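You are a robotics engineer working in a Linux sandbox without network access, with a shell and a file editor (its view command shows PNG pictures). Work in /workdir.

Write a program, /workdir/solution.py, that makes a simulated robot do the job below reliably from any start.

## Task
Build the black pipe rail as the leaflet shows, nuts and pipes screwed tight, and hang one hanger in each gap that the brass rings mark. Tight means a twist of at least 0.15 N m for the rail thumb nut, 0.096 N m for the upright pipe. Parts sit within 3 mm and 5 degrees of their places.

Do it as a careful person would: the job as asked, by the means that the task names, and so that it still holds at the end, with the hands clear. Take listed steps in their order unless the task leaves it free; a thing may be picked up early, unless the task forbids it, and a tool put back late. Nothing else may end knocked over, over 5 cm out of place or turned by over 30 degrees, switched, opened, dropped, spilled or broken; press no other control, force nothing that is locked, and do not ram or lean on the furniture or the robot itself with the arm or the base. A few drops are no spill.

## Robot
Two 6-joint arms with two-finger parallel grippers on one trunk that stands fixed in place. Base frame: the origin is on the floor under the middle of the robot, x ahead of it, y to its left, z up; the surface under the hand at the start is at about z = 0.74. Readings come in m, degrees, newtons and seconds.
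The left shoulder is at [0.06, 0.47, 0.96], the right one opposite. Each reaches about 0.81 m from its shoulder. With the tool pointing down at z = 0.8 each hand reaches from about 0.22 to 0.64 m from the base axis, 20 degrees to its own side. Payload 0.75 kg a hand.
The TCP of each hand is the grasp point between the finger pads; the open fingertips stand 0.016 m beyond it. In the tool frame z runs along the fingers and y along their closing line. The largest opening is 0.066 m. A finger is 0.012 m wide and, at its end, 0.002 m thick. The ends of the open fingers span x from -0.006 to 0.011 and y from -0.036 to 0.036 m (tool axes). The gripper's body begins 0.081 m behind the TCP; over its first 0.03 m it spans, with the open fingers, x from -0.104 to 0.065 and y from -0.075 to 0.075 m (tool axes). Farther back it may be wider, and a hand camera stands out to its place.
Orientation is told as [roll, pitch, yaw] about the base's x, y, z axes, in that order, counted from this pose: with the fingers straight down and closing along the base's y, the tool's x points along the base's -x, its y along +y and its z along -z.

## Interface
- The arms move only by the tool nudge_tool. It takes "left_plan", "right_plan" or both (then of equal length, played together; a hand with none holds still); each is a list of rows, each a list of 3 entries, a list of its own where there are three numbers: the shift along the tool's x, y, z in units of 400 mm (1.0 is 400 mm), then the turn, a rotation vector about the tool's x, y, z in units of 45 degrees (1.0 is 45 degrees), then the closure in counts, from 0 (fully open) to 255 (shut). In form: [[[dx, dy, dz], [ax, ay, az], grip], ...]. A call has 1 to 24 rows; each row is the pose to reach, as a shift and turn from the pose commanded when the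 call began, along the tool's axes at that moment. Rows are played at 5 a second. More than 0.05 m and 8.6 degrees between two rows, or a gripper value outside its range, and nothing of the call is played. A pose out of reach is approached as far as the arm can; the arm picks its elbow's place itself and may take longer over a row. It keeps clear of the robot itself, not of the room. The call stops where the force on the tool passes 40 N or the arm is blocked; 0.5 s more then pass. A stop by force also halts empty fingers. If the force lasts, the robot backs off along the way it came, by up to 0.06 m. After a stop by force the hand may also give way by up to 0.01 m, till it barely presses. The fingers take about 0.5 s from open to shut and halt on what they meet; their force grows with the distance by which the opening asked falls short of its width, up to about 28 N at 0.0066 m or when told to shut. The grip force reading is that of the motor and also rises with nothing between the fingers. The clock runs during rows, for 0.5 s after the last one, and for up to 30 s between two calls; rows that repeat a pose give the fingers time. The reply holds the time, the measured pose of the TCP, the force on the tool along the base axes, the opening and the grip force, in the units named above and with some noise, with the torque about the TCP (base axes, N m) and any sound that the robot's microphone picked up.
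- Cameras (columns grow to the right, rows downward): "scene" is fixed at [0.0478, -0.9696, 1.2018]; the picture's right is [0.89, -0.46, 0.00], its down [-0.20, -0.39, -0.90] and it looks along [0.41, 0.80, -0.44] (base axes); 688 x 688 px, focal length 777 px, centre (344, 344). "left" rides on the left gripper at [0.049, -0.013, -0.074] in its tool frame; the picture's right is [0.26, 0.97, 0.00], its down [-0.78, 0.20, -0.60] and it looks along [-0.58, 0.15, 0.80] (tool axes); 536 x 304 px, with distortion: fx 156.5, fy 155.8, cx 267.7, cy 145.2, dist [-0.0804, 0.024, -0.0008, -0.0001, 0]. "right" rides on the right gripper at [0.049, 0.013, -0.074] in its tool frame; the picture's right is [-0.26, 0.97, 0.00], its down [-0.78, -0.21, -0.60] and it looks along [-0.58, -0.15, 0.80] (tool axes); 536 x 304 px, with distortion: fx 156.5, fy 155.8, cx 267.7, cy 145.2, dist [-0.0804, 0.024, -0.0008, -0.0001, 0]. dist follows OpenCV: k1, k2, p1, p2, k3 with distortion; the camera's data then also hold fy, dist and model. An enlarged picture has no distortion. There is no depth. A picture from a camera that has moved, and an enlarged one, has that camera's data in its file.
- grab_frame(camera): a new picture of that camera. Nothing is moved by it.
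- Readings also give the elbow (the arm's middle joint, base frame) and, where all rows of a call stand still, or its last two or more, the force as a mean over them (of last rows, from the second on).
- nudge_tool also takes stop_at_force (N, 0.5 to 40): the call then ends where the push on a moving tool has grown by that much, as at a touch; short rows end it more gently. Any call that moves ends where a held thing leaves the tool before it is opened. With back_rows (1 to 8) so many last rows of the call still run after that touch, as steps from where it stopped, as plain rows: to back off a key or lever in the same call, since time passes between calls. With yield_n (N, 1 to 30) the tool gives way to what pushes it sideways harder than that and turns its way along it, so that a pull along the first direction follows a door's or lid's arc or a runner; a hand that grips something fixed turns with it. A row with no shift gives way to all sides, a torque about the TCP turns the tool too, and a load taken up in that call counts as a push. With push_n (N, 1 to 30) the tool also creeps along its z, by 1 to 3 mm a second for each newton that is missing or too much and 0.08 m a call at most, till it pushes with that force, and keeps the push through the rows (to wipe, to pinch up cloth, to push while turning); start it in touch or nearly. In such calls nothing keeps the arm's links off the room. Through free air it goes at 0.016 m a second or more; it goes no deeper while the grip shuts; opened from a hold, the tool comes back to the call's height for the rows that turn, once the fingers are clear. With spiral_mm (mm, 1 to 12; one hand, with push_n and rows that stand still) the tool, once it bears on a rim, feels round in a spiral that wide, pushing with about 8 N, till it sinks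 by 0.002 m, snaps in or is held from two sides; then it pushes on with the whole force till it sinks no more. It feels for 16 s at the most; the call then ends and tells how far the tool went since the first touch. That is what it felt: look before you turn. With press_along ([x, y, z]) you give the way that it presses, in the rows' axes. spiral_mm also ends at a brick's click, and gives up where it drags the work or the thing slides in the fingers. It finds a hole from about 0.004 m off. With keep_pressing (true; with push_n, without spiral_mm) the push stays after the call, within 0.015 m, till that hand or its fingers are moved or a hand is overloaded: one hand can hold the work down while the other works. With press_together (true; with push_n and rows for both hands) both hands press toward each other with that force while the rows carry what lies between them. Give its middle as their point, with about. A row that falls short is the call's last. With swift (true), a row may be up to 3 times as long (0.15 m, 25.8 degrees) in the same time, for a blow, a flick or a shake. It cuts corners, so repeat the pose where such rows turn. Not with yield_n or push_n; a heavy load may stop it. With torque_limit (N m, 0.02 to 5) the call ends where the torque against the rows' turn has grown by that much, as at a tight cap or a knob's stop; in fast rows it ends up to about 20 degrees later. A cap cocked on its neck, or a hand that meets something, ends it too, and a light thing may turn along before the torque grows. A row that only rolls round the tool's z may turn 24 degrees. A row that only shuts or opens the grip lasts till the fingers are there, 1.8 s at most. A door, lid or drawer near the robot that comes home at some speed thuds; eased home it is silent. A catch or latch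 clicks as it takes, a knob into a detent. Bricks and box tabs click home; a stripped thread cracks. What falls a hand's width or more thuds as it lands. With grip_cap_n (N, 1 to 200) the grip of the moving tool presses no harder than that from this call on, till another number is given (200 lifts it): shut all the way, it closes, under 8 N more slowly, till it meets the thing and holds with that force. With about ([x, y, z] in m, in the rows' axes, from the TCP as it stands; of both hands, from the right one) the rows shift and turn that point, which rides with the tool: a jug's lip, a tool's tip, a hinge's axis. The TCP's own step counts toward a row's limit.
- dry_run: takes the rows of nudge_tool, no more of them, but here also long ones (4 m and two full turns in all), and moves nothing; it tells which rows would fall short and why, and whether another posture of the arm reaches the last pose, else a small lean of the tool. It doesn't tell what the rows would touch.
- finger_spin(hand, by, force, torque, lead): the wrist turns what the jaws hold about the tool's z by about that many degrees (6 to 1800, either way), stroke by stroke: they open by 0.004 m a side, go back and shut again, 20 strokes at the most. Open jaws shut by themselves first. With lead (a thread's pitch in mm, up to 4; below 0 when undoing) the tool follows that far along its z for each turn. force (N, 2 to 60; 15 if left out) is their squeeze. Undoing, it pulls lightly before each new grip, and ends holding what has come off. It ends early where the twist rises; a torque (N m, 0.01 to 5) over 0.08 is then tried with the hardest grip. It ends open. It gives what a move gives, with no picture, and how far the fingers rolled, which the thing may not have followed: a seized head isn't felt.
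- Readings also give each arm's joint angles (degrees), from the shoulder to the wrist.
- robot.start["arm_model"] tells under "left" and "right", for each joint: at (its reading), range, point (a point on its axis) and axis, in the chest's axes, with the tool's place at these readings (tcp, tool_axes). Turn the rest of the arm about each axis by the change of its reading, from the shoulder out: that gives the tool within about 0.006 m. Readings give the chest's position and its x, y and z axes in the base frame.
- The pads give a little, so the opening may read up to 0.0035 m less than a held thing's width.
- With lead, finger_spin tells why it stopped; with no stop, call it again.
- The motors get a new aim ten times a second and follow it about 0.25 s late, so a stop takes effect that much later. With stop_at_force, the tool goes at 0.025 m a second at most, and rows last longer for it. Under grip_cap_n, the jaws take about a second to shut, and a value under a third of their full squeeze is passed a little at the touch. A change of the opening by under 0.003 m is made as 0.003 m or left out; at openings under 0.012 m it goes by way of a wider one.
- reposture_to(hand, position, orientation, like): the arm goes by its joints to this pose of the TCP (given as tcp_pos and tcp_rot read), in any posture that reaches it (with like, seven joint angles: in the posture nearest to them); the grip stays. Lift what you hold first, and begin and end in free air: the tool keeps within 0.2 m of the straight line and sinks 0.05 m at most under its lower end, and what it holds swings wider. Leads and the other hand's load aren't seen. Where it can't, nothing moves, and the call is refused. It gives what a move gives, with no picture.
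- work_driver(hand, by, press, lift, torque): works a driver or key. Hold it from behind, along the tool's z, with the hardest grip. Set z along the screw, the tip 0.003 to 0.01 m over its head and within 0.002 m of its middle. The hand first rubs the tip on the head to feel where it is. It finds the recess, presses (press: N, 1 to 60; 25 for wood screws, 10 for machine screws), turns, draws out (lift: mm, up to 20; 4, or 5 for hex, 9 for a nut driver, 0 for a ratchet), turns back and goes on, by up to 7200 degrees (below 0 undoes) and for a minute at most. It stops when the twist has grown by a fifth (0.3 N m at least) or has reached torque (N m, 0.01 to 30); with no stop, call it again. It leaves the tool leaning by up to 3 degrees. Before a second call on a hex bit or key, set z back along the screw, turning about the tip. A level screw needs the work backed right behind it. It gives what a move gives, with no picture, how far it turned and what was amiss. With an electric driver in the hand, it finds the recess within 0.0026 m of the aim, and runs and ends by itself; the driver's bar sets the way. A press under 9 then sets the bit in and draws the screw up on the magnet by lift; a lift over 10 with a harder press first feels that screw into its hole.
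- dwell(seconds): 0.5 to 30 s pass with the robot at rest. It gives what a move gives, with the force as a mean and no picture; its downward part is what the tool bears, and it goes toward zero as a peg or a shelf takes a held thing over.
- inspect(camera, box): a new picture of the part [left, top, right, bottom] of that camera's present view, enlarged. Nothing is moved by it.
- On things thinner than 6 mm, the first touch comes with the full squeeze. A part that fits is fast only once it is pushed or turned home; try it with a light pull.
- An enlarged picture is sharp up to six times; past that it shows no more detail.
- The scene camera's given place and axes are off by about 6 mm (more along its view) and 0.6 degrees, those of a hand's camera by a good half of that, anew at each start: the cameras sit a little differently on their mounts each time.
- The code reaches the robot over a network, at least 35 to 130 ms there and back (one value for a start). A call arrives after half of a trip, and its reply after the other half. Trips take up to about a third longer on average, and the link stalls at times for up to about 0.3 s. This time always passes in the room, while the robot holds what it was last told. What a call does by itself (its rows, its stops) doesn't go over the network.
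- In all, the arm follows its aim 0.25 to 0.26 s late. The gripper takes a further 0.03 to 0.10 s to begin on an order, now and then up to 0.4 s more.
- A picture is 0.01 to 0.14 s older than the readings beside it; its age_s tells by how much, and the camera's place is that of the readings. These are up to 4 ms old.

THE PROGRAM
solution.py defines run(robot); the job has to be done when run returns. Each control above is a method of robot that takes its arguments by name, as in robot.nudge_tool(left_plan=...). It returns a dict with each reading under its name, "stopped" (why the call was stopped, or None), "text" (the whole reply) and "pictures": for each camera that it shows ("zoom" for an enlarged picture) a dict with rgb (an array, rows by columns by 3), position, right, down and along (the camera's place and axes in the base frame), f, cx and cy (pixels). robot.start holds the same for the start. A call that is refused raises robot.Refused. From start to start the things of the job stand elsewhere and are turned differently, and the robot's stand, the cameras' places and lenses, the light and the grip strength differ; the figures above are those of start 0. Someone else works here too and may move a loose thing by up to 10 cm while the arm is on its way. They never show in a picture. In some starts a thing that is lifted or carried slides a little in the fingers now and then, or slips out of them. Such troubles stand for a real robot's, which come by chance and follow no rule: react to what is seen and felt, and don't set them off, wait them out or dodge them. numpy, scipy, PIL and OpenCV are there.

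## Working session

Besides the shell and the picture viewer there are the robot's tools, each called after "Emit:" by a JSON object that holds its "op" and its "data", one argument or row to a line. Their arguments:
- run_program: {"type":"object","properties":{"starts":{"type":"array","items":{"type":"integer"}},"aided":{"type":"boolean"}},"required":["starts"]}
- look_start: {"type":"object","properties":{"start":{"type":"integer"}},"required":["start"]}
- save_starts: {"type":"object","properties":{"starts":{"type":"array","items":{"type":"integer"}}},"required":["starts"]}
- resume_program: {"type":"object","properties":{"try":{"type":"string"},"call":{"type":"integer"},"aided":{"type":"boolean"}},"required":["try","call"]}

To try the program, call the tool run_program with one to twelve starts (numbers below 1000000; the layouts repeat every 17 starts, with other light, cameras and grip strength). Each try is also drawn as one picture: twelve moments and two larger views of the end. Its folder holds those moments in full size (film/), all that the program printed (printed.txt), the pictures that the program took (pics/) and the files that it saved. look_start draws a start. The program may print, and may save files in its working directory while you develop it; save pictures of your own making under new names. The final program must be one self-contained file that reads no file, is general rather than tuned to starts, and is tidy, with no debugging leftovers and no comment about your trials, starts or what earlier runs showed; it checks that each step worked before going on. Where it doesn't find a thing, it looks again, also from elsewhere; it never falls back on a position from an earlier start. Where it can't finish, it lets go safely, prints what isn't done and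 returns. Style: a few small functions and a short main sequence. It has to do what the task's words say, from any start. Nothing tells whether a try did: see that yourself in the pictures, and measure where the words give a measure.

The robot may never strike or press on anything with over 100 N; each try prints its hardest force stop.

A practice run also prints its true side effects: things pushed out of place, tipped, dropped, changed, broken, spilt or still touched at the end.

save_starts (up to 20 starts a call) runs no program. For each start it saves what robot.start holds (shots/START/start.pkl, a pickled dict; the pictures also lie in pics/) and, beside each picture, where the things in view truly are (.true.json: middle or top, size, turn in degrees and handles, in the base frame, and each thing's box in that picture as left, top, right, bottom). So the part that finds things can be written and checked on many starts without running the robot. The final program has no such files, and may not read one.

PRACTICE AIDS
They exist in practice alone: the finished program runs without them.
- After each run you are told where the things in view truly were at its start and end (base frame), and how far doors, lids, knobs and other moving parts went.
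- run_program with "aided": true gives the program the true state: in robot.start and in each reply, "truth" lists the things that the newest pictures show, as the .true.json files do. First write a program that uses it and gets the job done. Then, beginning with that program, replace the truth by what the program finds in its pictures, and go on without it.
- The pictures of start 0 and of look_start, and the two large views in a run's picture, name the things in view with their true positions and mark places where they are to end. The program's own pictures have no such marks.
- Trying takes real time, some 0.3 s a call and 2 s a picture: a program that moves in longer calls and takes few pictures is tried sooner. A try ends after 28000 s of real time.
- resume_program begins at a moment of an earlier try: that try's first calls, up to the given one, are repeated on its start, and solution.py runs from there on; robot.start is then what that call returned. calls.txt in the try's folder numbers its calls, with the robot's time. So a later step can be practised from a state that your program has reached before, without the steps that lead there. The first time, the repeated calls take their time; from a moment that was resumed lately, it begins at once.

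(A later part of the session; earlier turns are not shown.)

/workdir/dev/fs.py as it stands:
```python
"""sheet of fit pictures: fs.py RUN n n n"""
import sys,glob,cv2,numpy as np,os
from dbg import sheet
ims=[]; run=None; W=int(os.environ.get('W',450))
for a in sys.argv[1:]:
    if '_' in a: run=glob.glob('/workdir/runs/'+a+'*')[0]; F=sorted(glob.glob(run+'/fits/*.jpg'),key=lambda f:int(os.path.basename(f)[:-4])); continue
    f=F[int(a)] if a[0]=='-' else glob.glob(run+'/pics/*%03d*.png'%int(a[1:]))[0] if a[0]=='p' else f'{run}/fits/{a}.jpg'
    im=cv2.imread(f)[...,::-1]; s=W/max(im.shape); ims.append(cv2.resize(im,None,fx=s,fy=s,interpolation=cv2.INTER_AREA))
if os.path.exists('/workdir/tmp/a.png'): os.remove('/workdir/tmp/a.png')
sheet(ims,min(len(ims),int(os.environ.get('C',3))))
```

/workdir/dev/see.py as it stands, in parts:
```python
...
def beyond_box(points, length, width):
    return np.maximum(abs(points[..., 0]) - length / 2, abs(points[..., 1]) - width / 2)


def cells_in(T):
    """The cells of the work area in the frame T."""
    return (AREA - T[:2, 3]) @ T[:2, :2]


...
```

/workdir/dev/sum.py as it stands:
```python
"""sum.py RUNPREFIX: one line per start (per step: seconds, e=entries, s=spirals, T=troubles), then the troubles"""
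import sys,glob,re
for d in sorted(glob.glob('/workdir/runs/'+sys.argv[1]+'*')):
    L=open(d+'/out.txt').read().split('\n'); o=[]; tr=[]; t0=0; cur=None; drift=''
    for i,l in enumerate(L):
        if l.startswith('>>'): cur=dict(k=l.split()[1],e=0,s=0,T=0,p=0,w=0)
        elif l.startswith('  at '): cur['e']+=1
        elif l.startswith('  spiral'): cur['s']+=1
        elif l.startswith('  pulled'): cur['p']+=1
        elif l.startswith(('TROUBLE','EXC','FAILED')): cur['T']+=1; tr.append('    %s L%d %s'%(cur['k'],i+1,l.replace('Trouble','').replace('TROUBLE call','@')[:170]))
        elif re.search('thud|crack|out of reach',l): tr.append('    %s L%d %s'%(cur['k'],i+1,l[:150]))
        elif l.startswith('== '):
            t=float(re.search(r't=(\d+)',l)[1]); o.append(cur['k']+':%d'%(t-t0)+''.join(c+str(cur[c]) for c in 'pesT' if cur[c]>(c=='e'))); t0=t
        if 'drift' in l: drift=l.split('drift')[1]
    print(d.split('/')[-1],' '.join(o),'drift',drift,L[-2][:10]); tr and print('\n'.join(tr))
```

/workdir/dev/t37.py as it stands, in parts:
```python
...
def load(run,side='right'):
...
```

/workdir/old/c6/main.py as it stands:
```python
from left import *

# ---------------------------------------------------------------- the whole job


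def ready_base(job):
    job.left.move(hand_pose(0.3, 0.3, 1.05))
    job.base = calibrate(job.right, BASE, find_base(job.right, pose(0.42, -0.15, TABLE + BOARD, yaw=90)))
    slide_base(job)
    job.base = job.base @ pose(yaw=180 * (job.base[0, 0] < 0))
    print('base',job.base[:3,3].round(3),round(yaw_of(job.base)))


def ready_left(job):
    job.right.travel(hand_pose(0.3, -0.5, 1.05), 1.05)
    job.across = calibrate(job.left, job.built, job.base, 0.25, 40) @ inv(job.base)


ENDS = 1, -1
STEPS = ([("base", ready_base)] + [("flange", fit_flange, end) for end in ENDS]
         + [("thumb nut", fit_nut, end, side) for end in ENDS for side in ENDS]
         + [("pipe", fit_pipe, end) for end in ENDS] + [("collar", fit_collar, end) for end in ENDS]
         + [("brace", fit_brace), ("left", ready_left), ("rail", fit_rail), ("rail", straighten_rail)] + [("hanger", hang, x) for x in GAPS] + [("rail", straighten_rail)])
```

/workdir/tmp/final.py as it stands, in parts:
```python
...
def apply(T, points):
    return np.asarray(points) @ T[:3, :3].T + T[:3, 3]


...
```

Emit:
{"op": "run_program", "data": {
  "starts": [155,156,157,158,159,160,161,162,163,166,168,169]
}}

```text
start 155: the program ran to its end; ended at 2290 s after 1908 calls; force stops 0; side effects: none; picture: runs/053_start155/film.png
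truly, at the start (base frame, m): oak base middle [0.492, -0.15, 0.761], turned 105.0 degrees; pipe flange middle [0.422, -0.4, 0.752], turned -90.0 degrees; brass collar middle [0.535, -0.405, 0.754], turned 138.0 degrees; pipe flange middle [0.422, -0.492, 0.752], turned -90.0 degrees; brass collar middle [0.504, -0.456, 0.754], turned 72.0 degrees; oak brace middle [0.47, -0.564, 0.763], turned 0.0 degrees; top rail middle [0.463, 0.267, 0.765], turned 2.0 degrees; small hanger middle [0.342, 0.145, 0.796], turned 2.0 degrees; small hanger middle [0.376, 0.146, 0.796], turned 2.0 degrees; small hanger middle [0.41, 0.147, 0.796], turned 2.0 degrees; small hanger middle [0.444, 0.148, 0.796], turned 2.0 degrees; small hanger middle [0.478, 0.15, 0.796], turned 2.0 degrees; small hanger middle [0.512, 0.151, 0.796], turned 2.0 degrees; rail thumb nut middle [0.329, -0.34, 0.752], turned 81.0 degrees; rail thumb nut middle [0.345, -0.424, 0.754], turned -90.0 degrees; upright pipe middle [0.585, -0.4, 0.819], turned -90.0 degrees
truly, at the end (base frame, m): oak base middle [0.383, -0.274, 0.761], turned 156.0 degrees; pipe flange middle [0.497, -0.325, 0.77], turned 156.0 degrees; brass collar middle [0.498, -0.325, 0.789], turned 99.0 degrees; pipe flange middle [0.268, -0.223, 0.77], turned -24.0 degrees; brass collar middle [0.268, -0.224, 0.789], turned 138.0 degrees; oak brace middle [0.367, -0.228, 0.801], turned -12.0 degrees; top rail middle [0.463, 0.267, 0.765], turned 2.0 degrees; small hanger middle [0.342, 0.145, 0.796], turned 2.0 degrees; small hanger middle [0.376, 0.146, 0.796], turned 2.0 degrees; small hanger middle [0.41, 0.147, 0.796], turned 2.0 degrees; small hanger middle [0.444, 0.148, 0.796], turned 2.0 degrees; small hanger middle [0.478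, 0.15, 0.796], turned 2.0 degrees; small hanger middle [0.512, 0.151, 0.796], turned 2.0 degrees; rail thumb nut middle [0.485, -0.35, 0.777], turned 107.0 degrees; rail thumb nut middle [0.28, -0.197, 0.777], turned -59.0 degrees; upright pipe middle [0.497, -0.325, 0.842], turned -98.0 degrees
FAILED 12 the brace

start 156: the program ran to its end; ended at 3095 s after 2306 calls; force stops 16, the hardest at 62 N; side effects: rail top is still touched; picture: runs/053_start156/film.png
truly, at the start (base frame, m): oak base middle [0.441, -0.083, 0.761], turned 89.0 degrees; pipe flange middle [0.412, -0.354, 0.752], turned -90.0 degrees; brass collar middle [0.523, -0.354, 0.754], turned -125.0 degrees; pipe flange middle [0.412, -0.446, 0.752], turned -90.0 degrees; brass collar middle [0.529, -0.458, 0.754], turned 172.0 degrees; oak brace middle [0.461, -0.518, 0.763], turned 0.0 degrees; top rail middle [0.476, 0.327, 0.765], turned 1.0 degrees; small hanger middle [0.353, 0.207, 0.796], turned 1.0 degrees; small hanger middle [0.387, 0.208, 0.796], turned 1.0 degrees; small hanger middle [0.421, 0.208, 0.796], turned 1.0 degrees; small hanger middle [0.455, 0.209, 0.796], turned 1.0 degrees; small hanger middle [0.489, 0.209, 0.796], turned 1.0 degrees; small hanger middle [0.523, 0.21, 0.796], turned 1.0 degrees; rail thumb nut middle [0.324, -0.217, 0.75], turned -26.0 degrees; rail thumb nut middle [0.335, -0.378, 0.754], turned -90.0 degrees; upright pipe middle [0.575, -0.354, 0.819], turned -90.0 degrees
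truly, at the end (base frame, m): oak base middle [0.395, -0.198, 0.76], turned -179.0 degrees; pipe flange middle [0.52, -0.195, 0.77], turned -179.0 degrees; brass collar middle [0.519, -0.195, 0.789], turned -104.0 degrees; pipe flange middle [0.27, -0.201, 0.768], turned -179.0 degrees; brass collar middle [0.27, -0.201, 0.786], turned -130.0 degrees; oak brace middle [0.395, -0.198, 0.802], turned 1.0 degrees; top rail middle [0.374, -0.171, 0.982], turned 1.0 degrees; small hanger middle [0.354, 0.207, 0.796], turned 1.0 degrees; small hanger middle [0.388, 0.207, 0.796], turned 1.0 degrees; small hanger middle [0.422, 0.208, 0.796], turned 1.0 degrees; small hanger middle [0.456, 0.208, 0.796], turned 1.0 degrees; small hanger middle [0.49, 0.209, 0.796], turned 1.0 degrees; small hanger middle [0.524, 0.209, 0.796], turned 1.0 degrees; rail thumb nut middle [0.519, -0.168, 0.777], turned 47.0 degrees; rail thumb nut middle [0.269, -0.172, 0.775], turned -20.0 degrees; upright pipe middle [0.519, -0.195, 0.842], turned -71.0 degrees
FAILED 15 the top rail

start 157: the program ran to its end; ended at 2290 s after 1839 calls; force stops 0; side effects: none; picture: runs/053_start157/film.png
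truly, at the start (base frame, m): oak base middle [0.476, -0.099, 0.761], turned -98.0 degrees; pipe flange middle [0.372, -0.35, 0.752], turned -90.0 degrees; brass collar middle [0.489, -0.36, 0.754], turned 63.0 degrees; pipe flange middle [0.372, -0.442, 0.752], turned -90.0 degrees; brass collar middle [0.437, -0.38, 0.754], turned -10.0 degrees; oak brace middle [0.42, -0.514, 0.763], turned 0.0 degrees; top rail middle [0.43, 0.327, 0.765], turned -2.0 degrees; small hanger middle [0.301, 0.214, 0.796], turned -2.0 degrees; small hanger middle [0.335, 0.213, 0.796], turned -2.0 degrees; small hanger middle [0.369, 0.212, 0.796], turned -2.0 degrees; small hanger middle [0.403, 0.21, 0.796], turned -2.0 degrees; small hanger middle [0.437, 0.209, 0.796], turned -2.0 degrees; small hanger middle [0.471, 0.208, 0.796], turned -2.0 degrees; rail thumb nut middle [0.295, -0.331, 0.754], turned -90.0 degrees; rail thumb nut middle [0.295, -0.374, 0.754], turned -90.0 degrees; upright pipe middle [0.535, -0.35, 0.819], turned -90.0 degrees
truly, at the end (base frame, m): oak base middle [0.41, -0.107, 0.761], turned -169.0 degrees; pipe flange middle [0.532, -0.083, 0.77], turned -169.0 degrees; brass collar middle [0.532, -0.083, 0.789], turned 59.0 degrees; pipe flange middle [0.287, -0.132, 0.77], turned -169.0 degrees; brass collar middle [0.287, -0.133, 0.789], turned 75.0 degrees; oak brace middle [0.41, -0.106, 0.804], turned 11.0 degrees; top rail middle [0.409, -0.105, 0.925], turned 11.0 degrees; small hanger middle [0.486, -0.088, 0.894], turned 11.0 degrees; small hanger middle [0.454, -0.094, 0.894], turned 11.0 degrees; small hanger middle [0.425, -0.1, 0.894], turned 11.0 degrees; small hanger middle [0.392, -0.106, 0.894], turned 11.0 degrees; small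 hanger middle [0.364, -0.112, 0.894], turned 11.0 degrees; small hanger middle [0.331, -0.12, 0.894], turned 11.0 degrees; rail thumb nut middle [0.538, -0.111, 0.777], turned -74.0 degrees; rail thumb nut middle [0.282, -0.104, 0.777], turned -29.0 degrees; upright pipe middle [0.532, -0.083, 0.842], turned -64.0 degrees
DONE

start 158: the program ran to its end; ended at 2265 s after 1774 calls; force stops 1, the hardest at 54 N; side effects: none; picture: runs/053_start158/film.png
truly, at the start (base frame, m): oak base middle [0.413, -0.065, 0.761], turned -13.0 degrees; pipe flange middle [0.381, -0.354, 0.752], turned -93.0 degrees; brass collar middle [0.458, -0.352, 0.754], turned -175.0 degrees; pipe flange middle [0.376, -0.446, 0.752], turned -93.0 degrees; brass collar middle [0.464, -0.45, 0.754], turned -93.0 degrees; oak brace middle [0.421, -0.52, 0.763], turned -3.0 degrees; top rail middle [0.42, 0.36, 0.763], turned 16.0 degrees; small hanger middle [0.299, 0.188, 0.796], turned 3.0 degrees; small hanger middle [0.333, 0.19, 0.796], turned 3.0 degrees; small hanger middle [0.367, 0.192, 0.796], turned 3.0 degrees; small hanger middle [0.401, 0.193, 0.796], turned 3.0 degrees; small hanger middle [0.435, 0.195, 0.796], turned 3.0 degrees; small hanger middle [0.469, 0.197, 0.796], turned 3.0 degrees; rail thumb nut middle [0.286, -0.323, 0.754], turned -65.0 degrees; rail thumb nut middle [0.303, -0.374, 0.754], turned -93.0 degrees; upright pipe middle [0.544, -0.362, 0.819], turned -93.0 degrees
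truly, at the end (base frame, m): oak base middle [0.43, -0.143, 0.761], turned 19.0 degrees; pipe flange middle [0.549, -0.102, 0.77], turned -162.0 degrees; brass collar middle [0.549, -0.102, 0.789], turned -139.0 degrees; pipe flange middle [0.311, -0.183, 0.77], turned -161.0 degrees; brass collar middle [0.311, -0.184, 0.789], turned -51.0 degrees; oak brace middle [0.43, -0.142, 0.804], turned 19.0 degrees; top rail middle [0.43, -0.144, 0.924], turned 19.0 degrees; small hanger middle [0.505, -0.119, 0.894], turned 19.0 degrees; small hanger middle [0.473, -0.13, 0.894], turned 19.0 degrees; small hanger middle [0.443, -0.14, 0.894], turned 19.0 degrees; small hanger middle [0.412, -0.15, 0.894], turned 18.0 degrees; small hanger middle [0.384, -0.16, 0.894], turned 19.0 degrees; small hanger middle [0.353, -0.17, 0.894], turned 18.0 degrees; rail thumb nut middle [0.54, -0.076, 0.777], turned -26.0 degrees; rail thumb nut middle [0.558, -0.129, 0.777], turned -77.0 degrees; upright pipe middle [0.549, -0.102, 0.842], turned -56.0 degrees
DONE

start 159: the program ran to its end; ended at 2146 s after 1622 calls; force stops 0; side effects: rail nut2 on the floor; picture: runs/053_start159/film.png
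truly, at the start (base frame, m): oak base middle [0.483, -0.152, 0.761], turned 69.0 degrees; pipe flange middle [0.41, -0.404, 0.752], turned -89.0 degrees; brass collar middle [0.528, -0.439, 0.754], turned -88.0 degrees; pipe flange middle [0.412, -0.496, 0.752], turned -89.0 degrees; brass collar middle [0.5, -0.494, 0.754], turned -89.0 degrees; oak brace middle [0.462, -0.567, 0.763], turned 1.0 degrees; top rail middle [0.478, 0.266, 0.765], turned -1.0 degrees; small hanger middle [0.35, 0.151, 0.796], turned -1.0 degrees; small hanger middle [0.384, 0.15, 0.796], turned -1.0 degrees; small hanger middle [0.418, 0.149, 0.796], turned -1.0 degrees; small hanger middle [0.452, 0.148, 0.796], turned -1.0 degrees; small hanger middle [0.486, 0.147, 0.796], turned -1.0 degrees; small hanger middle [0.52, 0.147, 0.796], turned -1.0 degrees; rail thumb nut middle [0.333, -0.387, 0.754], turned -89.0 degrees; rail thumb nut middle [0.334, -0.43, 0.754], turned -89.0 degrees; upright pipe middle [0.573, -0.401, 0.819], turned -89.0 degrees
truly, at the end (base frame, m): oak base middle [0.4, -0.25, 0.761], turned 12.0 degrees; pipe flange middle [0.521, -0.224, 0.77], turned -168.0 degrees; brass collar middle [0.528, -0.438, 0.754], turned -88.0 degrees; pipe flange middle [0.277, -0.277, 0.77], turned 12.0 degrees; brass collar middle [0.499, -0.494, 0.754], turned -89.0 degrees; oak brace middle [0.461, -0.567, 0.763], turned 1.0 degrees; top rail middle [0.478, 0.266, 0.765], turned -1.0 degrees; small hanger middle [0.35, 0.151, 0.796], turned -1.0 degrees; small hanger middle [0.384, 0.15, 0.796], turned -1.0 degrees; small hanger middle [0.418, 0.149, 0.796], turned -1.0 degrees; small hanger middle [0.452, 0.148, 0.796], turned -1.0 degrees; small hanger middle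 [0.486, 0.147, 0.796], turned -1.0 degrees; small hanger middle [0.52, 0.147, 0.796], turned -1.0 degrees; rail thumb nut middle [0.516, -0.197, 0.777], turned -58.0 degrees; rail thumb nut middle [0.528, -0.251, 0.777], turned -74.0 degrees; upright pipe middle [0.572, -0.4, 0.819], turned -89.0 degrees
FAILED 7 a thumb nut

start 160: the program ran to its end; ended at 415 s after 403 calls; force stops 0; side effects: rail flange0 is still touched; picture: runs/053_start160/film.png
truly, at the start (base frame, m): oak base middle [0.53, -0.1, 0.761], turned -69.0 degrees; pipe flange middle [0.436, -0.353, 0.752], turned -91.0 degrees; brass collar middle [0.37, -0.238, 0.75], turned -109.0 degrees; pipe flange middle [0.433, -0.445, 0.752], turned -91.0 degrees; brass collar middle [0.549, -0.412, 0.754], turned -149.0 degrees; oak brace middle [0.479, -0.518, 0.763], turned -1.0 degrees; top rail middle [0.474, 0.315, 0.765], turned 1.0 degrees; small hanger middle [0.351, 0.195, 0.796], turned 1.0 degrees; small hanger middle [0.385, 0.196, 0.796], turned 1.0 degrees; small hanger middle [0.419, 0.196, 0.796], turned 1.0 degrees; small hanger middle [0.453, 0.197, 0.796], turned 1.0 degrees; small hanger middle [0.487, 0.198, 0.796], turned 1.0 degrees; small hanger middle [0.521, 0.198, 0.796], turned 1.0 degrees; rail thumb nut middle [0.325, -0.219, 0.75], turned 61.0 degrees; rail thumb nut middle [0.358, -0.375, 0.754], turned -91.0 degrees; upright pipe middle [0.598, -0.357, 0.819], turned -91.0 degrees
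truly, at the end (base frame, m): oak base middle [0.576, -0.104, 0.761], turned -56.0 degrees; pipe flange middle [0.433, -0.353, 0.791], turned -92.0 degrees; brass collar middle [0.37, -0.238, 0.75], turned -109.0 degrees; pipe flange middle [0.433, -0.445, 0.752], turned -91.0 degrees; brass collar middle [0.549, -0.412, 0.754], turned -149.0 degrees; oak brace middle [0.479, -0.518, 0.763], turned -1.0 degrees; top rail middle [0.474, 0.315, 0.765], turned 1.0 degrees; small hanger middle [0.351, 0.195, 0.796], turned 1.0 degrees; small hanger middle [0.385, 0.196, 0.796], turned 1.0 degrees; small hanger middle [0.419, 0.196, 0.796], turned 1.0 degrees; small hanger middle [0.453, 0.197, 0.796], turned 1.0 degrees; small hanger middle [0.487, 0.198, 0.796], turned 1.0 degrees; small hanger middle [0.521, 0.198, 0.796], turned 1.0 degrees; rail thumb nut middle [0.325, -0.219, 0.75], turned 61.0 degrees; rail thumb nut middle [0.358, -0.375, 0.754], turned -91.0 degrees; upright pipe middle [0.598, -0.357, 0.819], turned -91.0 degrees
FAILED 2 a flange

start 161: the program ran to its end; ended at 2806 s after 2079 calls; force stops 0; side effects: none; picture: runs/053_start161/film.png
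truly, at the start (base frame, m): oak base middle [0.409, -0.084, 0.761], turned 9.0 degrees; pipe flange middle [0.364, -0.406, 0.752], turned -90.0 degrees; brass collar middle [0.505, -0.335, 0.75], turned -36.0 degrees; pipe flange middle [0.365, -0.498, 0.752], turned -90.0 degrees; brass collar middle [0.449, -0.471, 0.754], turned -34.0 degrees; oak brace middle [0.413, -0.57, 0.763], turned 0.0 degrees; top rail middle [0.399, 0.326, 0.763], turned 23.0 degrees; small hanger middle [0.292, 0.145, 0.796], turned -4.0 degrees; small hanger middle [0.326, 0.143, 0.796], turned -4.0 degrees; small hanger middle [0.36, 0.14, 0.796], turned -4.0 degrees; small hanger middle [0.394, 0.138, 0.796], turned -4.0 degrees; small hanger middle [0.428, 0.136, 0.796], turned -4.0 degrees; small hanger middle [0.462, 0.133, 0.796], turned -4.0 degrees; rail thumb nut middle [0.287, -0.388, 0.754], turned -90.0 degrees; rail thumb nut middle [0.287, -0.431, 0.754], turned -90.0 degrees; upright pipe middle [0.527, -0.405, 0.819], turned -90.0 degrees
truly, at the end (base frame, m): oak base middle [0.416, -0.126, 0.761], turned 14.0 degrees; pipe flange middle [0.538, -0.096, 0.77], turned -166.0 degrees; brass collar middle [0.538, -0.097, 0.789], turned -28.0 degrees; pipe flange middle [0.295, -0.156, 0.77], turned 14.0 degrees; brass collar middle [0.295, -0.155, 0.789], turned 69.0 degrees; oak brace middle [0.417, -0.124, 0.804], turned 14.0 degrees; top rail middle [0.416, -0.127, 0.924], turned 14.0 degrees; small hanger middle [0.494, -0.108, 0.894], turned 14.0 degrees; small hanger middle [0.464, -0.116, 0.894], turned 14.0 degrees; small hanger middle [0.431, -0.124, 0.894], turned 14.0 degrees; small hanger middle [0.401, -0.131, 0.894], turned 14.0 degrees; small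 hanger middle [0.371, -0.139, 0.894], turned 14.0 degrees; small hanger middle [0.34, -0.146, 0.894], turned 14.0 degrees; rail thumb nut middle [0.544, -0.123, 0.777], turned -65.0 degrees; rail thumb nut middle [0.288, -0.129, 0.777], turned -57.0 degrees; upright pipe middle [0.538, -0.096, 0.842], turned -60.0 degrees
/workdir/dev/task.py:181: RuntimeWarning: invalid value encountered in arccos
  print('take',name,(T[:3,3]*1e3).round(1),R(seen,T),'%.2f'%share,'tilt %.0f'%(np.arccos(-hand[2,2])/DEG))  #D
DONE

start 162: the program ran to its end; ended at 2277 s after 1808 calls; force stops 0; side effects: none; picture: runs/053_start162/film.png
truly, at the start (base frame, m): oak base middle [0.378, -0.07, 0.761], turned 26.0 degrees; pipe flange middle [0.326, -0.347, 0.752], turned -89.0 degrees; brass collar middle [0.416, -0.395, 0.754], turned 81.0 degrees; pipe flange middle [0.328, -0.439, 0.752], turned -89.0 degrees; brass collar middle [0.448, -0.321, 0.754], turned -53.0 degrees; oak brace middle [0.377, -0.51, 0.763], turned 1.0 degrees; top rail middle [0.37, 0.313, 0.765], turned 0.0 degrees; small hanger middle [0.245, 0.195, 0.796], turned 0.0 degrees; small hanger middle [0.279, 0.195, 0.796], turned 0.0 degrees; small hanger middle [0.313, 0.195, 0.796], turned 0.0 degrees; small hanger middle [0.347, 0.195, 0.796], turned 0.0 degrees; small hanger middle [0.381, 0.195, 0.796], turned 0.0 degrees; small hanger middle [0.415, 0.195, 0.796], turned 0.0 degrees; rail thumb nut middle [0.223, -0.252, 0.75], turned -121.0 degrees; rail thumb nut middle [0.231, -0.344, 0.754], turned -100.0 degrees; upright pipe middle [0.489, -0.344, 0.819], turned -89.0 degrees
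truly, at the end (base frame, m): oak base middle [0.388, -0.126, 0.761], turned 13.0 degrees; pipe flange middle [0.509, -0.098, 0.77], turned -167.0 degrees; brass collar middle [0.266, -0.154, 0.789], turned 169.0 degrees; pipe flange middle [0.266, -0.154, 0.77], turned -167.0 degrees; brass collar middle [0.51, -0.099, 0.789], turned -43.0 degrees; oak brace middle [0.388, -0.125, 0.804], turned 13.0 degrees; top rail middle [0.387, -0.127, 0.924], turned 13.0 degrees; small hanger middle [0.464, -0.11, 0.894], turned 14.0 degrees; small hanger middle [0.433, -0.117, 0.894], turned 13.0 degrees; small hanger middle [0.403, -0.124, 0.894], turned 13.0 degrees; small hanger middle [0.37, -0.131, 0.894], turned 12.0 degrees; small hanger middle [0.339, -0.139, 0.894], turned 12.0 degrees; small hanger middle [0.309, -0.145, 0.894], turned 13.0 degrees; rail thumb nut middle [0.503, -0.071, 0.777], turned 151.0 degrees; rail thumb nut middle [0.516, -0.125, 0.777], turned 156.0 degrees; upright pipe middle [0.509, -0.098, 0.842], turned -61.0 degrees
DONE

start 163: the program ran to its end; ended at 2316 s after 1845 calls; force stops 0; side effects: none; picture: runs/053_start163/film.png
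truly, at the start (base frame, m): oak base middle [0.416, -0.201, 0.761], turned -179.0 degrees; pipe flange middle [0.372, -0.45, 0.752], turned -90.0 degrees; brass collar middle [0.495, -0.448, 0.754], turned -176.0 degrees; pipe flange middle [0.372, -0.542, 0.752], turned -90.0 degrees; brass collar middle [0.472, -0.5, 0.754], turned 42.0 degrees; oak brace middle [0.42, -0.614, 0.763], turned 0.0 degrees; top rail middle [0.414, 0.225, 0.765], turned 3.0 degrees; small hanger middle [0.296, 0.101, 0.796], turned 3.0 degrees; small hanger middle [0.33, 0.103, 0.796], turned 3.0 degrees; small hanger middle [0.364, 0.104, 0.796], turned 3.0 degrees; small hanger middle [0.398, 0.106, 0.796], turned 3.0 degrees; small hanger middle [0.432, 0.108, 0.796], turned 3.0 degrees; small hanger middle [0.465, 0.11, 0.796], turned 3.0 degrees; rail thumb nut middle [0.295, -0.381, 0.75], turned -72.0 degrees; rail thumb nut middle [0.297, -0.331, 0.75], turned 135.0 degrees; upright pipe middle [0.535, -0.45, 0.819], turned -90.0 degrees
truly, at the end (base frame, m): oak base middle [0.406, -0.12, 0.761], turned -165.0 degrees; pipe flange middle [0.526, -0.089, 0.77], turned -165.0 degrees; brass collar middle [0.527, -0.089, 0.789], turned 179.0 degrees; pipe flange middle [0.284, -0.153, 0.77], turned 15.0 degrees; brass collar middle [0.284, -0.153, 0.789], turned 131.0 degrees; oak brace middle [0.406, -0.119, 0.804], turned 15.0 degrees; top rail middle [0.405, -0.122, 0.924], turned 15.0 degrees; small hanger middle [0.483, -0.102, 0.894], turned 15.0 degrees; small hanger middle [0.452, -0.11, 0.894], turned 15.0 degrees; small hanger middle [0.421, -0.118, 0.894], turned 15.0 degrees; small hanger middle [0.389, -0.127, 0.894], turned 15.0 degrees; small hanger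 middle [0.361, -0.134, 0.894], turned 15.0 degrees; small hanger middle [0.33, -0.143, 0.894], turned 15.0 degrees; rail thumb nut middle [0.534, -0.116, 0.777], turned 12.0 degrees; rail thumb nut middle [0.52, -0.062, 0.777], turned 5.0 degrees; upright pipe middle [0.526, -0.089, 0.842], turned -43.0 degrees
DONE

start 166: the program ran to its end; ended at 2605 s after 2095 calls; force stops 0; side effects: none; picture: runs/053_start166/film.png
truly, at the start (base frame, m): oak base middle [0.406, -0.104, 0.761], turned -83.0 degrees; pipe flange middle [0.339, -0.354, 0.752], turned -90.0 degrees; brass collar middle [0.448, -0.352, 0.754], turned 39.0 degrees; pipe flange middle [0.338, -0.446, 0.752], turned -90.0 degrees; brass collar middle [0.413, -0.424, 0.754], turned 111.0 degrees; oak brace middle [0.386, -0.518, 0.763], turned 0.0 degrees; top rail middle [0.38, 0.319, 0.765], turned -2.0 degrees; small hanger middle [0.251, 0.206, 0.796], turned -2.0 degrees; small hanger middle [0.284, 0.204, 0.796], turned -2.0 degrees; small hanger middle [0.318, 0.203, 0.796], turned -2.0 degrees; small hanger middle [0.352, 0.202, 0.796], turned -2.0 degrees; small hanger middle [0.386, 0.201, 0.796], turned -2.0 degrees; small hanger middle [0.42, 0.2, 0.796], turned -2.0 degrees; rail thumb nut middle [0.262, -0.334, 0.754], turned -90.0 degrees; rail thumb nut middle [0.256, -0.288, 0.75], turned -163.0 degrees; upright pipe middle [0.502, -0.355, 0.819], turned -90.0 degrees
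truly, at the end (base frame, m): oak base middle [0.405, -0.134, 0.761], turned 9.0 degrees; pipe flange middle [0.53, -0.114, 0.77], turned -171.0 degrees; brass collar middle [0.53, -0.115, 0.789], turned 33.0 degrees; pipe flange middle [0.281, -0.155, 0.77], turned -171.0 degrees; brass collar middle [0.282, -0.154, 0.789], turned -154.0 degrees; oak brace middle [0.405, -0.133, 0.804], turned 9.0 degrees; top rail middle [0.405, -0.135, 0.924], turned 9.0 degrees; small hanger middle [0.486, -0.122, 0.894], turned 9.0 degrees; small hanger middle [0.452, -0.128, 0.894], turned 9.0 degrees; small hanger middle [0.42, -0.133, 0.894], turned 9.0 degrees; small hanger middle [0.391, -0.138, 0.894], turned 9.0 degrees; small hanger middle [0.358, -0.143, 0.894], turned 10.0 degrees; small hanger middle [0.327, -0.148, 0.894], turned 9.0 degrees; rail thumb nut middle [0.533, -0.142, 0.777], turned -104.0 degrees; rail thumb nut middle [0.525, -0.087, 0.777], turned -87.0 degrees; upright pipe middle [0.53, -0.114, 0.842], turned -64.0 degrees
/workdir/dev/task.py:181: RuntimeWarning: invalid value encountered in arccos
  print('take',name,(T[:3,3]*1e3).round(1),R(seen,T),'%.2f'%share,'tilt %.0f'%(np.arccos(-hand[2,2])/DEG))  #D
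DONE

start 168: the program ran to its end; ended at 1528 s after 1074 calls; force stops 0; side effects: none; picture: runs/053_start168/film.png
truly, at the start (base frame, m): oak base middle [0.43, -0.1, 0.761], turned -90.0 degrees; pipe flange middle [0.369, -0.352, 0.752], turned -86.0 degrees; brass collar middle [0.457, -0.345, 0.754], turned -86.0 degrees; pipe flange middle [0.376, -0.444, 0.752], turned -86.0 degrees; brass collar middle [0.494, -0.43, 0.754], turned 99.0 degrees; oak brace middle [0.429, -0.512, 0.763], turned 4.0 degrees; top rail middle [0.463, 0.37, 0.763], turned 25.0 degrees; small hanger middle [0.309, 0.188, 0.796], turned 1.0 degrees; small hanger middle [0.343, 0.188, 0.796], turned 1.0 degrees; small hanger middle [0.377, 0.189, 0.796], turned 1.0 degrees; small hanger middle [0.411, 0.189, 0.796], turned 1.0 degrees; small hanger middle [0.445, 0.19, 0.796], turned 1.0 degrees; small hanger middle [0.479, 0.191, 0.796], turned 1.0 degrees; rail thumb nut middle [0.272, -0.422, 0.754], turned -87.0 degrees; rail thumb nut middle [0.294, -0.382, 0.754], turned -86.0 degrees; upright pipe middle [0.531, -0.34, 0.819], turned -86.0 degrees
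truly, at the end (base frame, m): oak base middle [0.394, -0.199, 0.761], turned 3.0 degrees; pipe flange middle [0.518, -0.192, 0.77], turned -176.0 degrees; brass collar middle [0.462, -0.338, 0.754], turned -91.0 degrees; pipe flange middle [0.269, -0.206, 0.77], turned -177.0 degrees; brass collar middle [0.49, -0.425, 0.754], turned 94.0 degrees; oak brace middle [0.531, -0.501, 0.761], turned 0.0 degrees; top rail middle [0.463, 0.37, 0.763], turned 25.0 degrees; small hanger middle [0.309, 0.188, 0.796], turned 1.0 degrees; small hanger middle [0.343, 0.188, 0.796], turned 1.0 degrees; small hanger middle [0.377, 0.189, 0.796], turned 1.0 degrees; small hanger middle [0.411, 0.189, 0.796], turned 1.0 degrees; small hanger middle [0.445, 0.19, 0.796], turned 1.0 degrees; small hanger middle [0.479, 0.191, 0.796], turned 1.0 degrees; rail thumb nut middle [0.268, -0.179, 0.777], turned -77.0 degrees; rail thumb nut middle [0.521, -0.22, 0.777], turned -59.0 degrees; upright pipe middle [0.521, -0.339, 0.819], turned -90.0 degrees
FAILED 7 a thumb nut

start 169: the program ran to its end; ended at 2973 s after 2229 calls; force stops 0; side effects: none; picture: runs/053_start169/film.png
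truly, at the start (base frame, m): oak base middle [0.388, -0.199, 0.761], turned 7.0 degrees; pipe flange middle [0.318, -0.445, 0.752], turned -94.0 degrees; brass collar middle [0.274, -0.326, 0.75], turned 136.0 degrees; pipe flange middle [0.312, -0.537, 0.752], turned -94.0 degrees; brass collar middle [0.392, -0.446, 0.754], turned -83.0 degrees; oak brace middle [0.355, -0.612, 0.763], turned -4.0 degrees; top rail middle [0.38, 0.206, 0.765], turned -2.0 degrees; small hanger middle [0.251, 0.092, 0.796], turned -2.0 degrees; small hanger middle [0.285, 0.091, 0.796], turned -2.0 degrees; small hanger middle [0.319, 0.09, 0.796], turned -2.0 degrees; small hanger middle [0.353, 0.089, 0.796], turned -2.0 degrees; small hanger middle [0.387, 0.088, 0.796], turned -2.0 degrees; small hanger middle [0.421, 0.087, 0.796], turned -2.0 degrees; rail thumb nut middle [0.243, -0.421, 0.754], turned -94.0 degrees; rail thumb nut middle [0.226, -0.324, 0.75], turned 83.0 degrees; upright pipe middle [0.481, -0.457, 0.819], turned -94.0 degrees
truly, at the end (base frame, m): oak base middle [0.4, -0.155, 0.761], turned 15.0 degrees; pipe flange middle [0.521, -0.122, 0.77], turned -165.0 degrees; brass collar middle [0.52, -0.123, 0.789], turned -146.0 degrees; pipe flange middle [0.279, -0.189, 0.77], turned 15.0 degrees; brass collar middle [0.278, -0.189, 0.789], turned 26.0 degrees; oak brace middle [0.4, -0.154, 0.804], turned 15.0 degrees; top rail middle [0.4, -0.156, 0.924], turned 15.0 degrees; small hanger middle [0.478, -0.135, 0.894], turned 15.0 degrees; small hanger middle [0.446, -0.144, 0.894], turned 15.0 degrees; small hanger middle [0.414, -0.153, 0.894], turned 15.0 degrees; small hanger middle [0.385, -0.161, 0.894], turned 15.0 degrees; small hanger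 middle [0.352, -0.17, 0.894], turned 15.0 degrees; small hanger middle [0.322, -0.179, 0.894], turned 16.0 degrees; rail thumb nut middle [0.528, -0.15, 0.777], turned 4.0 degrees; rail thumb nut middle [0.513, -0.096, 0.777], turned 1.0 degrees; upright pipe middle [0.521, -0.122, 0.842], turned -53.0 degrees
DONE
```

```bash
cd /workdir; python dev/sum.py 053
```

```text
053_start155 0:114 1:141p4 2:45 3:44 4:234 5:242 6:239 7:244 8:155 9:160 10:64 11:59 drift  [ -7.4 -73.1 -22.9] FAILED 12 
    12 L207 @ 1420 ('the brace does not go in') put < fit_part
    12 L221 @ 1481 ('stopped in row 4 (right hand): the held thing left the tool') play < step < lower < sink < put < fit_part
    12 L226 @ 1696 ('no standing brace is to be seen') fetch < put < fit_part
    12 L231 @ 1908 ('no standing brace is to be seen') fetch < put < fit_part
    12 L232 FAILED 12 the brace
053_start156 0:121 1:173p5 2:48 3:46 4:515T1 5:244 6:239 7:239 8:157 9:163 10:71 11:65 12:80 13:399p16 14:315T3 drift  [-5.4 -5.1 -2.9] FAILED 15 
    4 L58 @ 388 ('the nut is not where it was left') regrip < screw < fit_part
    14 L257 @ 1946 ('the base is not seen well') calibrate < calibrate_left
    14 L258 @ 2014 ('the base is not seen well') calibrate < calibrate_left
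    14 L259 @ 2082 ('the base is not seen well') calibrate < calibrate_left
    15 L267 @ 2176 ('the left hand does not reach [ 0.41 -0.19  0.97]') reaching < path_to < move < travel < put_rail < fit_rail
    15 L269 @ 2191 ('the left hand does not reach [ 0.41 -0.19  0.97]') reaching < path_to < move < travel < put_rail < fit_rail
    15 L277 @ 2247 ('the left hand does not reach [ 0.41 -0.19  0.97]') reaching < path_to < move < travel < put_rail < fit_rail
    15 L285 @ 2306 ('the left hand does not reach [ 0.41 -0.19  0.97]') reaching < path_to < move < travel < put_rail < fit_rail
    15 L286 FAILED 15 the top rail
053_start157 0:107 1:143p4 2:49 3:44 4:219 5:204 6:214 7:224 8:136 9:144 10:70 11:59 12:69 13:187p8 14:50 15:55 16:60 17:46 18:46 19:43 20:50 21:49 22:4 drift  [1.6 0.1 0.1] DONE
053_start158 0:110 1:84p3 2:57 3:47 4:236 5:240 6:242 7:239s1 8:170 9:148 10:57s1 11:61 12:91e2 13:27p1 14:54 15:73 16:60 17:51 18:50 19:52 20:48 21:47 22:4 drift  [ 15.6 -10.4   4.6] DONE
053_start159 0:116 1:120p4 2:47 3:47 4:276 5:246 6:614e2s1T1 drift  [ 0.1 -4.7  0. ] FAILED 7 a
    6 L92 @ 644 ('the nut is not where it was left') regrip < screw < fit_part
    6 L109   ! 984 heard: thud
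    6 L110   regrip 0.70 [0.4 0.2 0.2]  ! 985 heard: thud
    7 L121 @ 1046 ('no standing nut is to be seen') fetch < put < fit_part
    7 L127 @ 1236 ('no standing nut is to be seen') fetch < put < fit_part
    7 L133 @ 1429 ('no standing nut is to be seen') fetch < put < fit_part
    7 L138 @ 1622 ('no standing nut is to be seen') fetch < put < fit_part
    7 L139 FAILED 7 a thumb nut
053_start160 0:124 1:32p1 drift  FAILED 2 a
    2 L13 @ 156 ('the right hand does not reach [ 0.64 -0.2   0.82]') reaching < clears_body < best_of < turned_to_suit < put < fit_part
    2 L14 @ 162 ('the right hand does not reach [ 0.64 -0.2   0.82]') reaching < clears_body < best_of < turned_to_suit < put < fit_part
    2 L19 @ 282 ('the right hand does not reach [ 0.64 -0.2   0.83]') reaching < clears_body < best_of < turned_to_suit < put < fit_part
    2 L24 @ 403 ('the right hand does not reach [ 0.64 -0.2   0.82]') reaching < clears_body < best_of < turned_to_suit < put < fit_part
    2 L25 FAILED 2 a flange
053_start161 0:105 1:145p3 2:63 3:51 4:314s1 5:276 6:289 7:296 8:195 9:190 10:76 11:75 12:111e2 13:148p6 14:57 15:65 16:63 17:60 18:53 19:52 20:53 21:47 22:4 drift  [ 1.9 -0.1 -1.8] DONE
053_start162 0:108 1:164p4 2:44 3:46 4:237 5:253 6:215 7:245 8:158 9:147 10:63 11:58 12:73 13:29p1 14:50 15:63 16:59 17:47 18:49 19:47 20:46 21:55 22:4 drift  [ 0.3  3.4 -0.2] DONE
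053_start163 0:104 1:35p1 2:49 3:48 4:229 5:228s1 6:256 7:235 8:145 9:158e2 10:63 11:66 12:194e2T1 13:77p3 14:55 15:56 16:58 17:46 18:52 19:47 20:48 21:46 22:4 drift  [-7.5 -3.2  1.1] DONE
    12 L182 @ 1215 ('stopped in row 5 (right hand): the held thing left the tool') play < follow < move < travel < carry < enter < put < fit_part
053_start166 0:107 1:228p4T1 2:51 3:45 4:236 5:224 6:231 7:459s1T2 8:161 9:151 10:62 11:60 12:91 13:76p3 14:54 15:54 16:58 17:47 18:48 19:49 20:47 21:45 22:4 drift  [-2.   2.7 -2.2] DONE
    1 L14 @ 162 ('the nut is no longer where it was') take < slide < slide_to_right_hand
    7 L111 @ 848 ('stopped in row 13 (right hand): the held thing left the tool') play < follow < move < travel < carry < enter < put < fit_part
    7 L116 @ 940 ('stopped in row 5 (right hand): the held thing left the tool') play < follow < move < seize < take < fetch < put < fit_part
053_start168 0:108 1:167p5 2:71s1 3:70s1 4:297 5:291 6:372 drift  [-1.6 -2.6 -0.4] FAILED 7 a
    6 L90   ! 718 heard: thud
    7 L114 @ 953 ('the nut is no longer where it was') take < fetch < put < fit_part
    7 L120 @ 1062 ('the right hand does not reach [ 0.38 -0.17  1.02]') reaching < path_to < move < travel < survey < look_round < fetch < put < fit_part
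    7 L121 @ 1068 ('the right hand does not reach [ 0.37 -0.17  1.05]') reaching < path_to < move < travel < withdraw < recover
    7 L122 @ 1074 ('the right hand does not reach [ 0.36 -0.17  1.05]') reaching < path_to < move < travel < withdraw < recover
    7 L123 FAILED 7 a thumb nut
053_start169 0:116 1:0 2:67 3:48 4:263 5:260 6:520s1T1 7:532s1T1 8:176 9:171 10:70 11:158T1 12:76 13:29p1 14:58 15:66 16:65 17:49 18:65 19:61 20:49 21:53 22:3 drift  [ 5.1 -1.9 -0.7] DONE
    6 L88 @ 564 ('the right hand does not reach [ 0.26 -0.19  0.8 ]') reaching < arrive < regrip < screw < fit_part
    7 L116 @ 914 ('the right hand does not reach [ 0.27 -0.24  0.8 ]') reaching < arrive < regrip < screw < fit_part
    11 L180 @ 1568 ('the collar is not in the hand') seize < take < fetch < put < fit_part
```

```bash
cd /workdir; sed -n 1,14p runs/053_start160/out.txt | cut -c1-220; echo; sed -n 183,226p runs/053_start155/out.txt | cut -c1-200
```

```text
>> 0 finding the base
cal 13 [0.21 0.41 0.69] [ 0.75  0.48 -0.75 -1.13  1.22  1.99  3.61  2.19 -2.43  0.1  -0.18  0.04] [-8.8  6.6 -0.1 -0.1]
survey b(478,-516) c(366,-235) c(549,-409) f(434,-350) f(431,-442) n(326,-284) n(321,-216) n(356,-416) n(357,-372) p(595,-446) p(597,-355)
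== 00: call 127 t=124 cpu=50 22:17
>> 1 sliding the base within the right hand's reach
base [ 0.53 -0.1 ] 111 off 0.346 plan 111113333333333333333333
  pulled [-12.  14.  -3.] [-15.1  -2.8  -0.2] gap 0.009 0.0088
base [ 0.57 -0.1 ] 124 off 0.377 plan 
== 01: call 142 t=156 cpu=58 22:17
>> 2 a flange
take flange [ 433.7 -350.4  744.1] [ 0.2 -0.5 -0.2 -0.1  0.1  0.5] 0.75 tilt 0
  lower 10.8 left -0.7 owed -0.0 dF -0.2 [0.5 0.7 0.2]
TROUBLE call 156 Trouble('the right hand does not reach [ 0.64 -0.2   0.82]') reaching < clears_body < best_of < turned_to_suit < put < fit_part
TROUBLE call 162 Trouble('the right hand does not reach [ 0.64 -0.2   0.82]') reaching < clears_body < best_of < turned_to_suit < put < fit_part

  at [ -0.1   0.6 120.1   0.1  -0.1   0.1]
  lower 8.1 left -0.3 owed 0.3 dF -0.2 [0.5 0.3 0.1]
  inhand [-1.5  0.   0.1  0.  -0.3  0.1] 0.79 0.0432
  in [ -1.9   0.6 111.5   0.   -0.3   0.3]
  lower 112.5 left 52.9 owed 8.7 dF 13.4 [ 1.1 52.9  0.3]
  inhand [ 0.3  0.2  0.4 -0.1 -2.5  0.3] 0.69 0.0432
  in [-2.  -0.6 56.4 -0.3 -2.1  0.2]
  lower 57.2 left 48.8 owed 5.5 dF 9.6 [ 0.4 48.8  0.2]
  inhand [ 0.4 -0.   1.2 -0.4 -5.2  0.2] 0.70 0.0432
  in [-2.8 -1.8 52.3 -0.6 -4.7 -0.2]
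  lower 52.8 left 50.5 owed 7.4 dF 12.9 [ 0.2 50.5  0.5]
  inhand [ 0.5 -0.1  1.6 -0.1 -6.3 -0.2] 0.70 0.0432
  in [-4.2 -2.5 52.2 -0.9 -4.9 -0.6]
  lower 52.7 left 50.7 owed 7.7 dF 11.1 [ 0.2 50.7  0.6]
  inhand [ 0.3 -0.1  1.5  0.1 -7.  -0.4] 0.76 0.0432
  in [-8.2 -5.5 51.2 -1.  -5.2 -0.8]
  lower 51.8 left 55.8 owed 10.4 dF 9.1 [ 3.5 55.8  1.3]
  inhand [ 0.7 -0.2  2.2  0.2 -1.2 -0.3] 0.76 0.0432
  in [-6.5 -4.1 58.9  0.5 -1.3 -0.6]
  lower 59.8 left 62.3 owed 11.6 dF 11.3 [ 0.7 62.3  0.6]
  inhand [-0.3  0.2 -1.5 -0.1 -1.3 -0.1] 0.87 0.0432
  in [-7.2 -4.  62.3 -0.5 -0.4 -0.4]
  lower 63.2 left 62.9 owed 6.3 dF 9.3 [ 0.3 62.9  0.7]
  in [-7.1 -3.9 64.7 -0.3  0.8 -0.4]
TROUBLE call 1420 Trouble('the brace does not go in') put < fit_part
  inhand [ 1.1 -0.2 -4.9 -0.  19.3 -0. ] 0.32 0.0449
  post [-6.4 -6.7  0.4 -0.  -0.1  0. ] 0.80
  at [ -0.1  -0.3 120.2  -0.2   0.    0.1]
  lower 8.2 left 0.2 owed -1.1 dF -0.6 [0.1 0.2 0.4]
  inhand [ 0.8 -0.3 -4.4  0.1 16.1  0.2] 0.28 0.0439
  in [  0.    0.3 111.5   0.    0.3   0.3]
  lower 112.5 left 42.0 owed 9.6 dF 12.5 [ 0.8 42.   0.4]
  inhand [-2.8  0.4 -4.1  0.7 37.1  1.4] 0.86 0.0435
  in [-6.5 -0.4 37.2  0.4 38.1  1.7]
  lower 41.7 left 41.1 owed 2.9 dF 10.1 [ 3.3 41.1  0.9]
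  inhand [ 6.9  0.6 -6.2  1.3 35.4  1.3] 0.55 0.0435
  in [-0.1 -3.9 32.9  0.6 36.7  0.1]
  ! 1481 row 4 (right hand): the held thing left the tool
TROUBLE call 1481 Trouble('stopped in row 4 (right hand): the held thing left the tool') play < step < lower < sink < put < fit_part
survey 
survey 
survey 
brace [-2.5  2.3 -1.1  0.2  1.9 -1.8] 0.23 drift [ -7.2 -73.1 -22.9]
TROUBLE call 1696 Trouble('no standing brace is to be seen') fetch < put < fit_part
```

```bash
cd /workdir/dev; ls ../runs/053_start155/fits | sort -n | awk -F. '$1>1310 && $1<1485' | tr '\n' ' '; grep -n "" ../runs/053_start155/out.txt | sed -n 178,183p | cut -c1-200; python - <<'E'
import sys,pickle,numpy as np,cv2
from main import *
job=pickle.load(open('../runs/053_start160/state_00.pkl','rb'))
im=(255*(1-job.clutter)).astype(np.uint8); im=cv2.cvtColor(im,cv2.COLOR_GRAY2BGR)
im[abs(beyond_box(cells_in(job.base),.34,.14))<.002]=(0,0,255)
im[abs(norm(AREA-job.right.pivots[0,:2],axis=-1)-.612)<.001]=(255,0,0)
for s in STUDS: print(norm(apply(job.base,(*s,0))[:2]-job.right.pivots[0,:2]))
cv2.imwrite('../tmp/b.png',im[::-1,::-1]); print(job.edge,job.right.pivots[0])
E
```

```text
1311.jpg 1333.jpg 1334.jpg 1347.jpg 1348.jpg 1372.jpg 1373.jpg 1381.jpg 1382.jpg 1389.jpg 1390.jpg 1397.jpg 1398.jpg 1404.jpg 1405.jpg 1412.jpg 1413.jpg 1419.jpg 1420.jpg 1435.jpg 1436.jpg 1444.jpg 1445.jpg 1473.jpg 1474.jpg 1479.jpg 1480.jpg 178:collar [-0.9 -0.2 -0.9  0.8 -0.5  0. ] 0.81 drift [ 0.8  1.  -1.2]
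179:== 11: call 1304 t=1741 cpu=101 22:46
180:>> 12 the brace
181:take brace [ 471.1 -560.4  756.3] [ 1.   0.4 -0.1 -0.2 -0.   0.1] 0.94 tilt 0
182:  lower 18.9 left 2.1 owed 8.0 dF 11.5 [3.  2.1 0.2]
183:  at [ -0.1   0.6 120.1   0.1  -0.1   0.1]
0.5998909527419868
0.5441578879003504
0.670990613032831
0.6216647445051522
0.2560000000000001 [ 0.0598 -0.47    0.9119]
```

View /workdir/tmp/b.png

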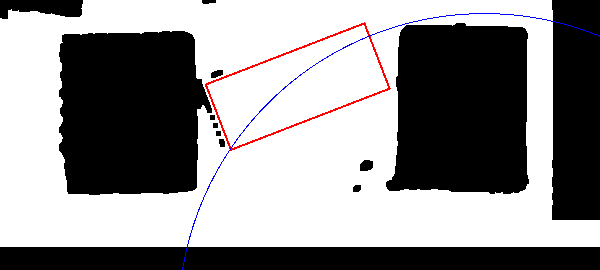

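```bash
cd /workdir/dev; cat showlog.py; python showlog.py 053_start155 1344 1372 | cut -c1-150; W=400 C=3 python fs.py 053_start155 1347 1348 1372 1373 1397 1398
```

```text
import pickle,sys,glob,numpy as np
run=glob.glob('/workdir/runs/'+sys.argv[1]+'*')[0]; a,b=int(sys.argv[2]),int(sys.argv[3]); side=sys.argv[4] if len(sys.argv)>4 else 'right'
L=pickle.load(open(run+'/log.pkl','rb')); off=int(open(run+'/off').read()) if glob.glob(run+'/off') else 0
for k,(n,kw,r,tag) in enumerate(L):
    if a<=k+off<=b and side+'_tcp_pos' in r:
        p=kw.get(side+'_plan'); e='%d rows '%len(p)+' '.join('%.1f'%(400*v) for v in p[-1][0]) if p else n
        print(k+off,e,'|',*(np.array(r[side+'_tcp_pos'])*1e3).round(1),'F',*r[side+'_force'],'M',*r[side+'_moment'],'g',r[side+'_finger_gap'],(r['stopped'] or '')[:50])
1344 1 rows -0.4 -0.3 3.5 | 385.3 -198.0 924.4 F 0.6 0.9 2.1 M -0.08 0.03 -0.05 g 0.0432 
1345 1 rows -0.6 -0.3 1.6 | 385.6 -197.9 923.0 F 0.2 0.7 2.6 M -0.07 0.04 -0.06 g 0.0432 
1346 dwell | 385.5 -198.0 922.8 F 1.2 1.5 2.6 M -0.1 0.05 -0.06 g 0.0432 
1349 1 rows 1.3 1.6 3.5 | 385.3 -198.3 920.3 F 1.4 1.5 2.3 M -0.06 0.07 0.0 g 0.0432 
1350 1 rows -0.2 0.6 3.5 | 385.2 -199.2 914.8 F -3.3 -3.9 0.0 M 0.01 -0.25 0.08 g 0.0432 
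1351 1 rows -0.3 1.6 3.5 | 385.6 -198.8 910.4 F -4.8 -5.2 1.0 M -0.04 -0.06 0.07 g 0.0432 
1352 1 rows 0.1 1.2 3.5 | 387.0 -197.7 907.9 F 1.7 -0.6 2.1 M -0.08 0.26 0.19 g 0.0432 
1353 1 rows 1.5 0.0 3.5 | 386.6 -197.9 905.6 F 1.4 -1.5 3.2 M -0.05 0.15 0.3 g 0.0432 
1354 1 rows 1.1 0.2 3.5 | 385.7 -198.4 901.6 F 0.8 -1.4 2.8 M -0.09 0.17 0.26 g 0.0432 
1355 1 rows 0.2 0.8 3.5 | 385.7 -198.4 898.2 F 0.1 -2.7 2.5 M -0.04 0.03 0.05 g 0.0432 
1356 1 rows 0.1 0.8 3.5 | 385.7 -197.8 894.9 F 1.3 -1.5 2.7 M -0.12 0.24 0.2 g 0.0432 
1357 1 rows 0.1 0.3 3.5 | 385.9 -197.2 891.0 F 0.4 -1.6 3.8 M -0.1 0.18 0.1 g 0.0432 
1358 1 rows 0.3 -0.3 3.5 | 385.9 -196.9 887.8 F 1.6 -0.8 2.5 M -0.05 0.19 0.15 g 0.0432 
1359 1 rows 0.3 -0.6 3.5 | 385.7 -197.0 884.6 F 1.7 -0.9 3.5 M -0.07 0.07 0.14 g 0.0432 
1360 1 rows 0.1 -0.5 3.5 | 385.7 -197.1 881.4 F 1.0 -0.4 4.1 M -0.12 0.06 0.05 g 0.0432 
1361 1 rows 0.1 -0.4 3.5 | 385.7 -197.1 878.1 F 1.7 0.0 3.4 M -0.06 0.01 -0.03 g 0.0432 
1362 1 rows 0.1 -0.3 3.5 | 385.7 -197.3 873.8 F -0.9 -2.1 2.4 M -0.02 -0.05 0.04 g 0.0432 
1363 1 rows 0.0 -0.1 3.5 | 386.1 -197.0 871.7 F 2.2 0.8 3.1 M -0.14 -0.11 0.04 g 0.0432 
1364 1 rows 0.4 -0.4 3.5 | 385.9 -197.1 869.1 F 4.0 0.6 4.1 M -0.06 -0.09 0.04 g 0.0432 
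1365 1 rows 0.2 -0.3 3.5 | 386.5 -197.0 865.6 F 2.8 0.0 4.1 M -0.06 -0.09 0.04 g 0.0432 
1366 1 rows 0.8 -0.4 3.5 | 386.5 -197.7 863.3 F 0.2 -2.1 4.5 M -0.1 -0.24 0.16 g 0.0432 
1367 1 rows 0.8 0.3 3.5 | 386.6 -197.6 863.1 F 2.2 -1.2 8.4 M -0.02 0.07 0.35 g 0.0432 
1368 1 rows 1.0 0.2 3.5 | 386.7 -197.5 862.8 F 1.5 -1.0 16.0 M -0.12 0.18 0.41 g 0.0432 
1369 3 rows -7.5 4.0 -35.2 | 385.0 -197.8 873.1 F 1.6 1.0 -6.0 M 0.12 0.02 0.1 g 0.0432 
1370 1 rows 6.8 -5.3 22.4 | 384.9 -198.6 867.4 F 3.3 0.2 2.8 M -0.02 -0.08 0.13 g 0.0432 
1371 dwell | 385.1 -198.5 866.8 F 2.2 0.8 2.4 M -0.01 -0.04 0.11 g 0.0432 
```

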